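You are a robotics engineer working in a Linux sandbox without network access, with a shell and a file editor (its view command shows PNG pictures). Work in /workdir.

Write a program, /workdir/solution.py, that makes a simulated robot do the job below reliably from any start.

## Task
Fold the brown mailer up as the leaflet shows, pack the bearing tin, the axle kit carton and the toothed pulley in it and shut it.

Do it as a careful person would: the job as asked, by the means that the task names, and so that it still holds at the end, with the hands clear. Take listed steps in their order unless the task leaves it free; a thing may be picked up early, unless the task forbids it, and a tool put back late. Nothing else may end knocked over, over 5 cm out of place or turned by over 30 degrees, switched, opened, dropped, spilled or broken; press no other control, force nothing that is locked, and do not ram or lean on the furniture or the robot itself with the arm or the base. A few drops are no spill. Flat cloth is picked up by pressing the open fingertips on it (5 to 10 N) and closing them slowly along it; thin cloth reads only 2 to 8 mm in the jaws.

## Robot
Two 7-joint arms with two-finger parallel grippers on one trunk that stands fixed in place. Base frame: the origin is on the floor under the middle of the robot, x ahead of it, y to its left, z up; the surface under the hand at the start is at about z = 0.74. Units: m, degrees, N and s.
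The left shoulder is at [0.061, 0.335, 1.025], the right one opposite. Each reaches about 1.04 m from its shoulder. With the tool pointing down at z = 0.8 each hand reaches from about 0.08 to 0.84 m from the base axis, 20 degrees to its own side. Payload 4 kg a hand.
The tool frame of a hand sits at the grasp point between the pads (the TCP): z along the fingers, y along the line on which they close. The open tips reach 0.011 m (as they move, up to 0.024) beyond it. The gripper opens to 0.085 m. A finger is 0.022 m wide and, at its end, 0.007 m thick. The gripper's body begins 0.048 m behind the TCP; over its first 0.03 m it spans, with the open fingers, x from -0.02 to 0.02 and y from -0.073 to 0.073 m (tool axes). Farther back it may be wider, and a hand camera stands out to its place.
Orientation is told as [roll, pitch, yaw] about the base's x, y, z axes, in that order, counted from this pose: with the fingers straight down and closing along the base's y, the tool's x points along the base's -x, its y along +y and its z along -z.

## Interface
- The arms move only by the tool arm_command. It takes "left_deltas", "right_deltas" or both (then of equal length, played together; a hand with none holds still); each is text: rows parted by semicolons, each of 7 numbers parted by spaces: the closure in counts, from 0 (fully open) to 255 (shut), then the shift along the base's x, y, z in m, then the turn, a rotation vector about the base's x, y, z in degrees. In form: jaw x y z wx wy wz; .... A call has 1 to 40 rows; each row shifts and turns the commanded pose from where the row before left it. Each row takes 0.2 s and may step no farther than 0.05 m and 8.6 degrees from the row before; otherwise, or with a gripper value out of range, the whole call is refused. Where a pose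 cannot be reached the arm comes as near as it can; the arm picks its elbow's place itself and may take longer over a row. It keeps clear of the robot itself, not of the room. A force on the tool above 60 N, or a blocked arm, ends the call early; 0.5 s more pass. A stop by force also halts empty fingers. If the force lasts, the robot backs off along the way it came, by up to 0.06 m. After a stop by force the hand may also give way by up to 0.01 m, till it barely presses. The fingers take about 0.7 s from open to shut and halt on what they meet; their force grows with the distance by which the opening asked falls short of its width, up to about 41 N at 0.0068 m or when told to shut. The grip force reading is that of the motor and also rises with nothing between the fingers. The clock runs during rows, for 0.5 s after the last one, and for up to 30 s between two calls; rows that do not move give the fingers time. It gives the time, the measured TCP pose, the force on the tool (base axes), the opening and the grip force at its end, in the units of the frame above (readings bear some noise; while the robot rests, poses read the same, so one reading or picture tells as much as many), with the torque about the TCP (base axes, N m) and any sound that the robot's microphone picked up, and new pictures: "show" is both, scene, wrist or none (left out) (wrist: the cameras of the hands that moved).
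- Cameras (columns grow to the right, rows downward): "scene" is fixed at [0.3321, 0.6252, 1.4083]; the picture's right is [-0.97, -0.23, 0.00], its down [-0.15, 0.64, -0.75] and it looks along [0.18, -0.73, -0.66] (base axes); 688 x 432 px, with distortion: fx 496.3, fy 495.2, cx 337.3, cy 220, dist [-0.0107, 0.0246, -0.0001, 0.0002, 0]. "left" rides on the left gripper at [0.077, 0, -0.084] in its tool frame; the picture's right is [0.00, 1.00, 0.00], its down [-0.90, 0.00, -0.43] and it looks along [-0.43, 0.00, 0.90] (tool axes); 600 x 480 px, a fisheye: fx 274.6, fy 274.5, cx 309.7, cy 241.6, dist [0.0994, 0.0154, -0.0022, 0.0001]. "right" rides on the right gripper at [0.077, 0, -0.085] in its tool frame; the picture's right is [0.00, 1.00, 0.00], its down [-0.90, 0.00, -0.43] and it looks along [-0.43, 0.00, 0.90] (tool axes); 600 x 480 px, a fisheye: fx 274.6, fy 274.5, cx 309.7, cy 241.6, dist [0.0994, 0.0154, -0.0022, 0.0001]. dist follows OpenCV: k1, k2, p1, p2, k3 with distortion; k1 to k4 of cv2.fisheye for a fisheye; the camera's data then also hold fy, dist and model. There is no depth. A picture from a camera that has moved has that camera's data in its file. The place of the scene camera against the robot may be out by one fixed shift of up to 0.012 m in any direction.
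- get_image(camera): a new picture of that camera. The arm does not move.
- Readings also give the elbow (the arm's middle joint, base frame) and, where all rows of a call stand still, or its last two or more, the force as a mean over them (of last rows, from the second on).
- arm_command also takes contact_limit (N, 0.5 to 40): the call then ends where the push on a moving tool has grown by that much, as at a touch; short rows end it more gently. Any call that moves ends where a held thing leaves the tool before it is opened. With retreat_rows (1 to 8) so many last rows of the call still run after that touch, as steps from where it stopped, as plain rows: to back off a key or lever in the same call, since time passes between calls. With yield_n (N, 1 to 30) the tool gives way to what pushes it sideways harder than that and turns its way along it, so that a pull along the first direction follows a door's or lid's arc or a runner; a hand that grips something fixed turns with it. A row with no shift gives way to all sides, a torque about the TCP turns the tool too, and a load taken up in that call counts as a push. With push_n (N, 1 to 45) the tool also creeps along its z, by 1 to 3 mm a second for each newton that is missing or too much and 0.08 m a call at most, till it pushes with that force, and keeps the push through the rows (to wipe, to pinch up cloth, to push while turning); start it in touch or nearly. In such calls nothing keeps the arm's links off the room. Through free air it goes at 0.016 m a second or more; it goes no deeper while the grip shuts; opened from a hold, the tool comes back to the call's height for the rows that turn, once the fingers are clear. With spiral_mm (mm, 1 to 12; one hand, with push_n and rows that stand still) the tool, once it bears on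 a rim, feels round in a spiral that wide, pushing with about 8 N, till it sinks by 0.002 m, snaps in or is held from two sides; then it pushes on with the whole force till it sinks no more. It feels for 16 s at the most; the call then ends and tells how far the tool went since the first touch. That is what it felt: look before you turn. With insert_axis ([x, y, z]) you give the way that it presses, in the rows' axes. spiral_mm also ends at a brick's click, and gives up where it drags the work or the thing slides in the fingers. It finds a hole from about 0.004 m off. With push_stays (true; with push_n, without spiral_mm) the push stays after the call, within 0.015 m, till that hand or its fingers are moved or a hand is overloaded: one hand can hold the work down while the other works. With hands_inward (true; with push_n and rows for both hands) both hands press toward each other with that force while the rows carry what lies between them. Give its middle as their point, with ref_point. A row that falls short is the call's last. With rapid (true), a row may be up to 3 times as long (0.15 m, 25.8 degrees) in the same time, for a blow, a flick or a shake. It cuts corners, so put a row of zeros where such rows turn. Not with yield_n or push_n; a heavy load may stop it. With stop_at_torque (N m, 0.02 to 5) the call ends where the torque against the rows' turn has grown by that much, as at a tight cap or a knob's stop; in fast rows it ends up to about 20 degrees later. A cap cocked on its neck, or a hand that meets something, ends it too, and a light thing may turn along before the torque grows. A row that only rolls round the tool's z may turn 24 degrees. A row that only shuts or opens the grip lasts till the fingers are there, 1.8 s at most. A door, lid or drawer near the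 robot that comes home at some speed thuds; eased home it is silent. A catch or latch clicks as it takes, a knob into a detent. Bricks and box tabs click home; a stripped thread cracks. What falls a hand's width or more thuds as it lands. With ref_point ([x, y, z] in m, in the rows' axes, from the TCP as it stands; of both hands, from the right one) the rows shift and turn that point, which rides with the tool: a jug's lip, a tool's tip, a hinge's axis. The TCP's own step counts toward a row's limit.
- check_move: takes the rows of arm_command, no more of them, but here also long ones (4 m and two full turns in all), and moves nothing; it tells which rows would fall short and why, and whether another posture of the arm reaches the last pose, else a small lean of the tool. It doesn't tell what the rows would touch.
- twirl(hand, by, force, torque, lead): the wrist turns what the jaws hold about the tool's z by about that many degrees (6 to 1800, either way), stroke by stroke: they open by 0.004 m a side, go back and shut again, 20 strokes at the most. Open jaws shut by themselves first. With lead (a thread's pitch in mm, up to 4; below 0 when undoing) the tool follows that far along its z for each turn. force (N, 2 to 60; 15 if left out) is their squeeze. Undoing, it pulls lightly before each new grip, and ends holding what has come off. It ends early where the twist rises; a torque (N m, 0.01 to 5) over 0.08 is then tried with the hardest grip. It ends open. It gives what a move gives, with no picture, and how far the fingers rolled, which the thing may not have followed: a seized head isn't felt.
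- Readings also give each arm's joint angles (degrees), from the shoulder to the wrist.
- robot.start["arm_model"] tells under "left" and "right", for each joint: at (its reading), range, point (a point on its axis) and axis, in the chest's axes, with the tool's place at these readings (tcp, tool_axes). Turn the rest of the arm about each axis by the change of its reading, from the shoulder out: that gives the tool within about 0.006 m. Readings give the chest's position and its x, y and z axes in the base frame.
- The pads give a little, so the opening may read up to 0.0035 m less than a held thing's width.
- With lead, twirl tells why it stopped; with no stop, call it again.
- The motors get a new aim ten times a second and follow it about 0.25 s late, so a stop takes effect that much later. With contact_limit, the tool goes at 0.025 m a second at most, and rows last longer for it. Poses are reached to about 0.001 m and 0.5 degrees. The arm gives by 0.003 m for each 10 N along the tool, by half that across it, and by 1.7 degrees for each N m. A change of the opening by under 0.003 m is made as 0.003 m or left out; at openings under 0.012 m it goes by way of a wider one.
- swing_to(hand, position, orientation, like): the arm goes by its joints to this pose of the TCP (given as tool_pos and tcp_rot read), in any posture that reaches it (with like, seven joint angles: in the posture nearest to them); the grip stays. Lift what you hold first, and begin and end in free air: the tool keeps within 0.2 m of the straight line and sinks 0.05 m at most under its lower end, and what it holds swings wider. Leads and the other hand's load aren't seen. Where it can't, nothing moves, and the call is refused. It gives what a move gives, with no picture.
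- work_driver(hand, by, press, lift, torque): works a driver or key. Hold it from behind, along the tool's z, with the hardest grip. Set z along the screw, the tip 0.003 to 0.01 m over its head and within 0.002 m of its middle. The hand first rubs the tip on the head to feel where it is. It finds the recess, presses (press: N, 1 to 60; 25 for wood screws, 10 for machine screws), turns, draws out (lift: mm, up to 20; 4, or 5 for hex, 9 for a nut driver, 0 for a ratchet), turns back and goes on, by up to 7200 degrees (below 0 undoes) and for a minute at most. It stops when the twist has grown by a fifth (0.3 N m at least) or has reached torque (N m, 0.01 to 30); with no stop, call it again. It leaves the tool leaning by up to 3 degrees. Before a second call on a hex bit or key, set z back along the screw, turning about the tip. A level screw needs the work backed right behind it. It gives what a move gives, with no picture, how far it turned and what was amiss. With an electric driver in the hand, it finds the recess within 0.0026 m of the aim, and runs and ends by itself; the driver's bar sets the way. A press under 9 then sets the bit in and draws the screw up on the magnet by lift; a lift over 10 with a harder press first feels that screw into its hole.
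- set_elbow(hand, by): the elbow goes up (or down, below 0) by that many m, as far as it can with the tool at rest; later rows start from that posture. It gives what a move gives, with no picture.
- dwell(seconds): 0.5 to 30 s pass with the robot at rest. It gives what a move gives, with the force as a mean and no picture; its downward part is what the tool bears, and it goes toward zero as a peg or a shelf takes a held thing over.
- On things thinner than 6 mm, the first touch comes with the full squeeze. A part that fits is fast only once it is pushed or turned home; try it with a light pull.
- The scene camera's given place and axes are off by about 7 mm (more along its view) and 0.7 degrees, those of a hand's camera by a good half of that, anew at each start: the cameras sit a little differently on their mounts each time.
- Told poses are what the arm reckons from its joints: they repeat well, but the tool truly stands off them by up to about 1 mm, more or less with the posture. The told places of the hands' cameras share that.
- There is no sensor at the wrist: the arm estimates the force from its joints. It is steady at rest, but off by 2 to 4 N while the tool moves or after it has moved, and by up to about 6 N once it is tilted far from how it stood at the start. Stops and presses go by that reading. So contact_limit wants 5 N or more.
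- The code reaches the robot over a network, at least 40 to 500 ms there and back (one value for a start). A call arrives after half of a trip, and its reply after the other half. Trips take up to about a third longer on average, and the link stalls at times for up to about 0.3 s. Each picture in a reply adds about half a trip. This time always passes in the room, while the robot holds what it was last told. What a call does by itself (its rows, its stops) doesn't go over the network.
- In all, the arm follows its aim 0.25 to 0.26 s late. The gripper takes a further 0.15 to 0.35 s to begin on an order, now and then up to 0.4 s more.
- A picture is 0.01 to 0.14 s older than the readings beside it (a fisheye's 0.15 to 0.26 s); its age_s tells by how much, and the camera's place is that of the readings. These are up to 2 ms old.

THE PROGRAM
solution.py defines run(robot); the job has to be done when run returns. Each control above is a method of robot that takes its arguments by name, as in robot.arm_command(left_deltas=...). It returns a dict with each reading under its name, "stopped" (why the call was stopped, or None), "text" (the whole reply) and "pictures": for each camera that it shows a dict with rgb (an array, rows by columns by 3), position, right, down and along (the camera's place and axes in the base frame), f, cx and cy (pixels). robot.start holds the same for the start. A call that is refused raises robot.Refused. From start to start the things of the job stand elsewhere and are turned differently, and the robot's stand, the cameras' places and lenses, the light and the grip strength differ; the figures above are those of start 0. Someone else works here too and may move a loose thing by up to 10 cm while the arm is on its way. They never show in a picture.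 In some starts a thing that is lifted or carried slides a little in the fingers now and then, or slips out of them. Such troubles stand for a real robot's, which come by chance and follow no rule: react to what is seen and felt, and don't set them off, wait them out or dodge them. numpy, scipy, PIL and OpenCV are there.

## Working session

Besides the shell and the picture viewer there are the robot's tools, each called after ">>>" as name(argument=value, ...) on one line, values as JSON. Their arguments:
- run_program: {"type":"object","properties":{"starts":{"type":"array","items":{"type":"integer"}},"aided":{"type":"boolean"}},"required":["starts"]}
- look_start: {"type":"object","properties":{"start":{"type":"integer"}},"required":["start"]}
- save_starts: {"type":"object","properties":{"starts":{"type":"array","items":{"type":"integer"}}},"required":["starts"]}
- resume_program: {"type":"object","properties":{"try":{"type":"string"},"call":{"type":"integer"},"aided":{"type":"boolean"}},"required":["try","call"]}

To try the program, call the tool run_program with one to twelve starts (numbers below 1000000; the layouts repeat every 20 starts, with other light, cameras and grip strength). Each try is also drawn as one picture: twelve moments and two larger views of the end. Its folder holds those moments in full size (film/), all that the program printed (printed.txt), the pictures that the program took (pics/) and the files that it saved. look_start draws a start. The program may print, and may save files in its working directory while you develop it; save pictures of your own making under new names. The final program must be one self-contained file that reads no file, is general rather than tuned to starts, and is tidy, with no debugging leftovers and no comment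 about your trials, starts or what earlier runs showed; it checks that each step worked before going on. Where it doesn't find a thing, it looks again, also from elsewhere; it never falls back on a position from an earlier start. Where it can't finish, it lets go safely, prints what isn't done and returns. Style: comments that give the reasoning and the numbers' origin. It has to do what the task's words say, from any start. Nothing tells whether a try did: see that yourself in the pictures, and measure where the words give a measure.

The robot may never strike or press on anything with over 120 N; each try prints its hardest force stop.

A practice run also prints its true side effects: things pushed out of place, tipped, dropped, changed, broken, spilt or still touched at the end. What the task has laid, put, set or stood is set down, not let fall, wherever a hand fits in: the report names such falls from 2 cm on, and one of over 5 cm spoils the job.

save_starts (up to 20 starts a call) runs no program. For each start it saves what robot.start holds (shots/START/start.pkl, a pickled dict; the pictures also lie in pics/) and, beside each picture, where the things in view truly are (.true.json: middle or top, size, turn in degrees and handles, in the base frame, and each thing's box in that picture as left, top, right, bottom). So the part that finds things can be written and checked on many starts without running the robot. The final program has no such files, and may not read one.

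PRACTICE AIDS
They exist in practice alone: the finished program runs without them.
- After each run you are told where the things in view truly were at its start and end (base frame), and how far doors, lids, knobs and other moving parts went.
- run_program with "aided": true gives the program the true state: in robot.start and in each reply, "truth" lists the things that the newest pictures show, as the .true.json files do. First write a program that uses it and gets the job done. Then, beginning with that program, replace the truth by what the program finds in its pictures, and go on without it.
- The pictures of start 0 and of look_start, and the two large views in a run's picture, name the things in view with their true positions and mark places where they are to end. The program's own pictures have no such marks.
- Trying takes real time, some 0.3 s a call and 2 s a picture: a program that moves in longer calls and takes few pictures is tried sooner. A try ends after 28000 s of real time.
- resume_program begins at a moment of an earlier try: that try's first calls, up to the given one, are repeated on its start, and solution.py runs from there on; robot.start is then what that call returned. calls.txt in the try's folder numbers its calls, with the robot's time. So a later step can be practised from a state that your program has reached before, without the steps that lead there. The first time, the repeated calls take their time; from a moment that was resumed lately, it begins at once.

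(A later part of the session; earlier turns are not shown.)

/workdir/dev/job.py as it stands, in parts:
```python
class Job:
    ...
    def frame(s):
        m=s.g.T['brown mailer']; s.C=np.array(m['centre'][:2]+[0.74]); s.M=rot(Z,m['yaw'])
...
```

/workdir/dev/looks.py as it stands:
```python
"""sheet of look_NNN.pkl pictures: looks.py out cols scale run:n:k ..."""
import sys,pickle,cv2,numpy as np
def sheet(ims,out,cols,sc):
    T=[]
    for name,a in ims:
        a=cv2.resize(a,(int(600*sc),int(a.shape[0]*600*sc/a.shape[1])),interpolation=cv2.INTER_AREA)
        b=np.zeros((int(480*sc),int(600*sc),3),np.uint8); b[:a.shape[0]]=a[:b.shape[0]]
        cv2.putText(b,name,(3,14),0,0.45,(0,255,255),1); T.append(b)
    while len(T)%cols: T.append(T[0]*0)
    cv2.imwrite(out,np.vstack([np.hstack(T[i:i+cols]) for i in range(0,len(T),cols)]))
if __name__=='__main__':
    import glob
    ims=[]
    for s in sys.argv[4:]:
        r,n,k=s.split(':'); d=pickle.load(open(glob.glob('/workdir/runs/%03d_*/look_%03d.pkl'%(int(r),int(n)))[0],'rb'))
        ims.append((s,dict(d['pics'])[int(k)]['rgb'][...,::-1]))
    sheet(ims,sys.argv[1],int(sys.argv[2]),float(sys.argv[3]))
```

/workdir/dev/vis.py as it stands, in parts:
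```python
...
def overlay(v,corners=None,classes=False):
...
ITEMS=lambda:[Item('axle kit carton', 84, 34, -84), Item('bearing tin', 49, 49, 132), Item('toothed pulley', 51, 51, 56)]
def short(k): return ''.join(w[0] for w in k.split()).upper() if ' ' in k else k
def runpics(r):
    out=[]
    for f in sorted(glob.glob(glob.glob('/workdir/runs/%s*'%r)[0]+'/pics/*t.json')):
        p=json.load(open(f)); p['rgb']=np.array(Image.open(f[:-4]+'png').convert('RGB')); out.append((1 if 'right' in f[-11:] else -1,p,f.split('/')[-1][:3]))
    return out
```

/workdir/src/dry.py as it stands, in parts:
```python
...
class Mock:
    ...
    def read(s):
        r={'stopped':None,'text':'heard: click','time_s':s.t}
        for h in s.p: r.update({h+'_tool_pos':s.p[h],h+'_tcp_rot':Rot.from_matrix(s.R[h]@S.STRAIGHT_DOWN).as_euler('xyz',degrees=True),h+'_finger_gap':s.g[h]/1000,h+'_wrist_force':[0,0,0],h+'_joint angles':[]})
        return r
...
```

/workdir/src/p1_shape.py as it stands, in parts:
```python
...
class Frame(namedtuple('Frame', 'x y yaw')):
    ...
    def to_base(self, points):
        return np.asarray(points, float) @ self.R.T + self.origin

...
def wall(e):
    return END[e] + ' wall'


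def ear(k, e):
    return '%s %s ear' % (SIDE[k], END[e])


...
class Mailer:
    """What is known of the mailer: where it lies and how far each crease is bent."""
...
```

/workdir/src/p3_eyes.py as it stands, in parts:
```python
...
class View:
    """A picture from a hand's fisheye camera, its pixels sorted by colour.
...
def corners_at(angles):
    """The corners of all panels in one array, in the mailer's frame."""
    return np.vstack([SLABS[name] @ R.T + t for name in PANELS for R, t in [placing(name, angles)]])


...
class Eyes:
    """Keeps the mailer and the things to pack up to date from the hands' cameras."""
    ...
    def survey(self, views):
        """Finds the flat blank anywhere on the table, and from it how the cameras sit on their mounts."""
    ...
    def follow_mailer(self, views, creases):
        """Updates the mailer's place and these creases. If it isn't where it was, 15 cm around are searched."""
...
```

View /tmp/a.png

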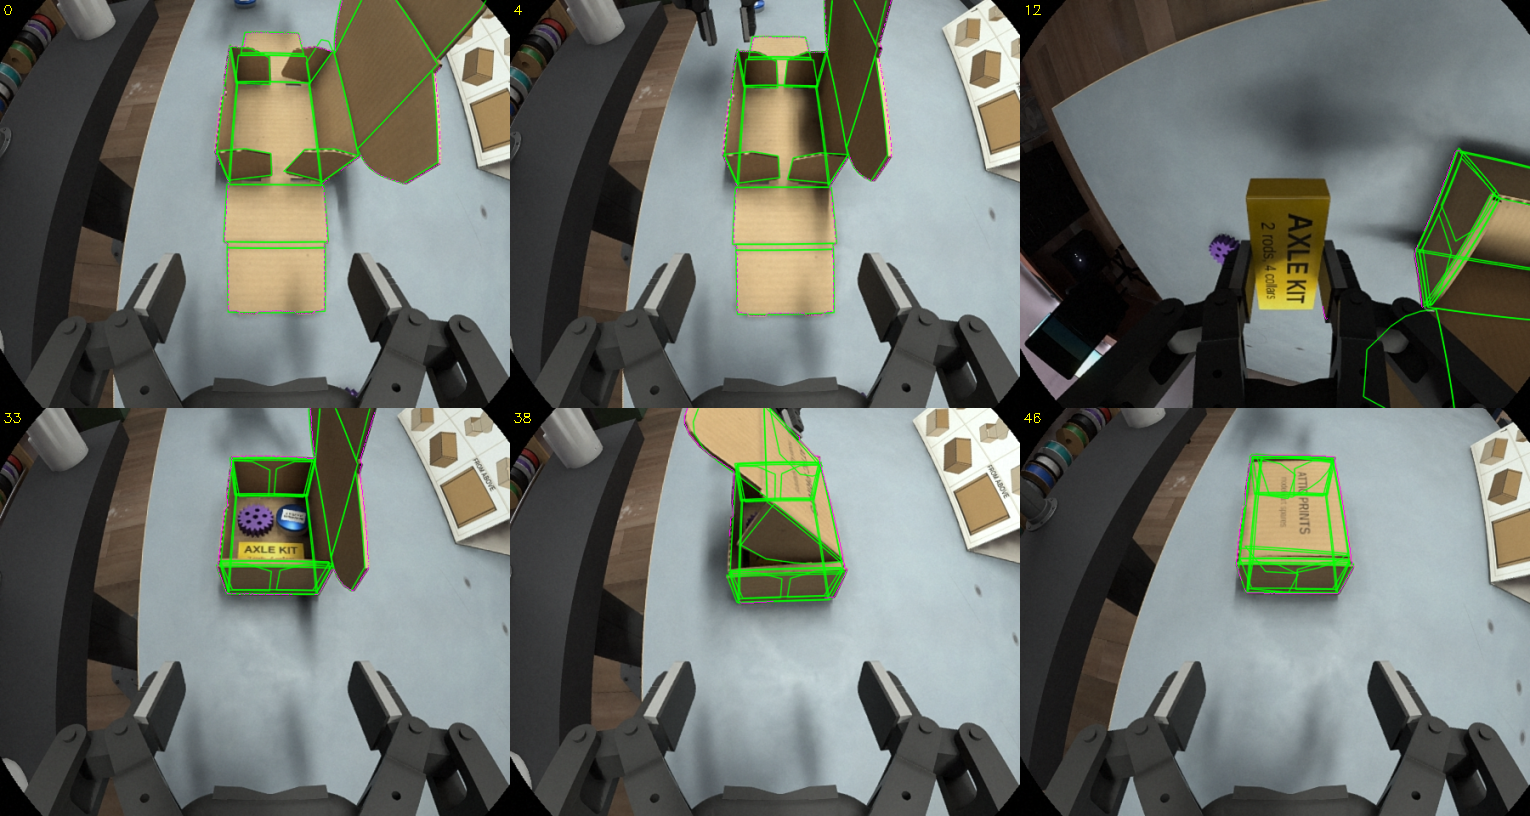

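```bash
cd /workdir; cat > /tmp/v6.py <<'E'
exec(open('/workdir/dev/vis.py').read())
P=runpics('023')
e=Eyes(None,Mailer(),ITEMS()); e.survey([View(k,p,np.zeros(6)) for k,p,_ in P[2:8]]); ims=[]
A=e.box.angles; B,Fw=wall(1),wall(-1); RB,LB,RF,LF=ear(1,1),ear(-1,1),ear(1,-1),ear(-1,-1)
plan={'052':({},[B]),'072':({B:88,LB:-8},[B]),'078':({},[B,RB,LB]),'090':({},[Fw]),'110':({Fw:88,LF:-8},[Fw]),'116':({},[Fw,RF,LF]),
'132':({B:74,RB:95},[B,RB]),'143':({Fw:74,RF:95},[Fw,RF]),'160':({B:74,LB:95},[B,LB]),'171':({Fw:74,LF:95},[Fw,LF])}
for a,b in zip(P[12::2],P[13::2]):
    views=[View(k,p,e.mounts[k]) for k,p,_ in(a,b)]; up,cr=plan.get(a[2],({},[])); A.update(up)
    ok=e.follow_mailer(views,cr+['lid']*bool(A[B]>30))
    print(a[2],ok,'%.3f'%e.fitness,np.array(e.box.frame).round(1),' '.join('%s=%.0f'%(short(k),x) for k,x in A.items() if abs(x)>1.5))
    if a[2] in('072','078','116','132','143','152'): ims+=[(a[2],overlay(views[0],e.box.frame.to_base(corners_at(A))))]
sheet(ims,'/tmp/a.png',3,0.85)
E
python3 /tmp/v6.py
```

```text
034 True 0.006 [462.8  14.1 -85.8] 
040 True 0.003 [468.   -0.2 -89.3] 
044 True 0.000 [468.2  -0.9 -89.3] 
047 True 0.003 [468.3  -0.3 -89.3] 
052 True 0.000 [469.6  -2.6 -89.3] 
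072 True 0.003 [468.4  -1.  -89.9] BW=88 LBE=-8
078 True 0.000 [468.6  -0.6 -89.9] BW=85 LBE=-8
082 True 0.000 [468.4  -0.6 -89.9] BW=85 LBE=-8
085 True 0.007 [468.5  -0.2 -90. ] BW=85 LBE=-8
090 True 0.013 [469.6  -1.4 -90. ] BW=85 LBE=-8
110 True 0.113 [470.5  -1.9 -89.9] BW=82 FW=88 LBE=-8 LFE=-8
116 True 0.000 [470.4  -0.7 -89.9] BW=82 FW=87 LBE=-8 LFE=-7
119 True 0.000 [470.1  -0.6 -89.8] BW=82 FW=86 LBE=-8 LFE=-7
123 True 0.006 [470.4  -0.7 -89.8] BW=82 FW=86 LBE=-8 LFE=-7
132 True 0.004 [470.3  -1.5 -89.8] BW=63 FW=86 RBE=93 LBE=-8 LFE=-7
134 True 0.004 [470.3  -1.5 -89.8] BW=63 FW=86 RBE=93 LBE=-8 LFE=-7
143 True 0.003 [470.5  -1.3 -89.9] BW=63 FW=70 RBE=93 RFE=95 LBE=-8 LFE=-7
147 True 0.000 [470.5  -1.6 -89.9] BW=63 FW=70 lid=2 RBE=93 RFE=95 LBE=-8 LFE=-7
152 True 0.005 [470.9  -1.  -89.8] BW=63 FW=70 lid=2 RBE=93 RFE=95 LBE=-8 LFE=-7
160 True 0.004 [469.7  -0.3 -89.4] BW=63 FW=70 lid=3 RBE=93 RFE=95 RLW=2 LBE=94 LFE=-7
162 True 0.006 [469.7  -0.3 -89.4] BW=63 FW=70 lid=3 RBE=93 RFE=95 RLW=2 LBE=94 LFE=-7
171 True 0.004 [472.1   0.5 -90. ] BW=63 FW=69 lid=3 RBE=93 RFE=95 RLW=2 LBE=94 LFE=93 LLW=2
177 True 0.005 [472.1   0.5 -90. ] BW=69 FW=69 lid=11 RBE=93 RFE=95 RLW=2 LBE=94 LFE=93
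184 True 0.004 [472.2   0.6 -90. ] BW=69 FW=86 lid=11 RBE=93 RFE=95 RLW=2 LBE=94 LFE=93
187 True 0.000 [471.9   0.  -90. ] BW=70 FW=87 lid=10 RBE=93 RFE=95 LBE=94 LFE=93
191 True 0.000 [471.8   0.3 -90. ] BW=70 FW=87 lid=9 RBE=93 RFE=95 LBE=94 LFE=93
213 True 0.000 [473.4  -2.2 -90. ] BW=70 FW=87 lid=9 RBE=93 RFE=95 LBE=94 LFE=93
215 True 0.000 [473.4  -2.2 -90. ] BW=70 FW=87 lid=9 RBE=93 RFE=95 LBE=94 LFE=93
```

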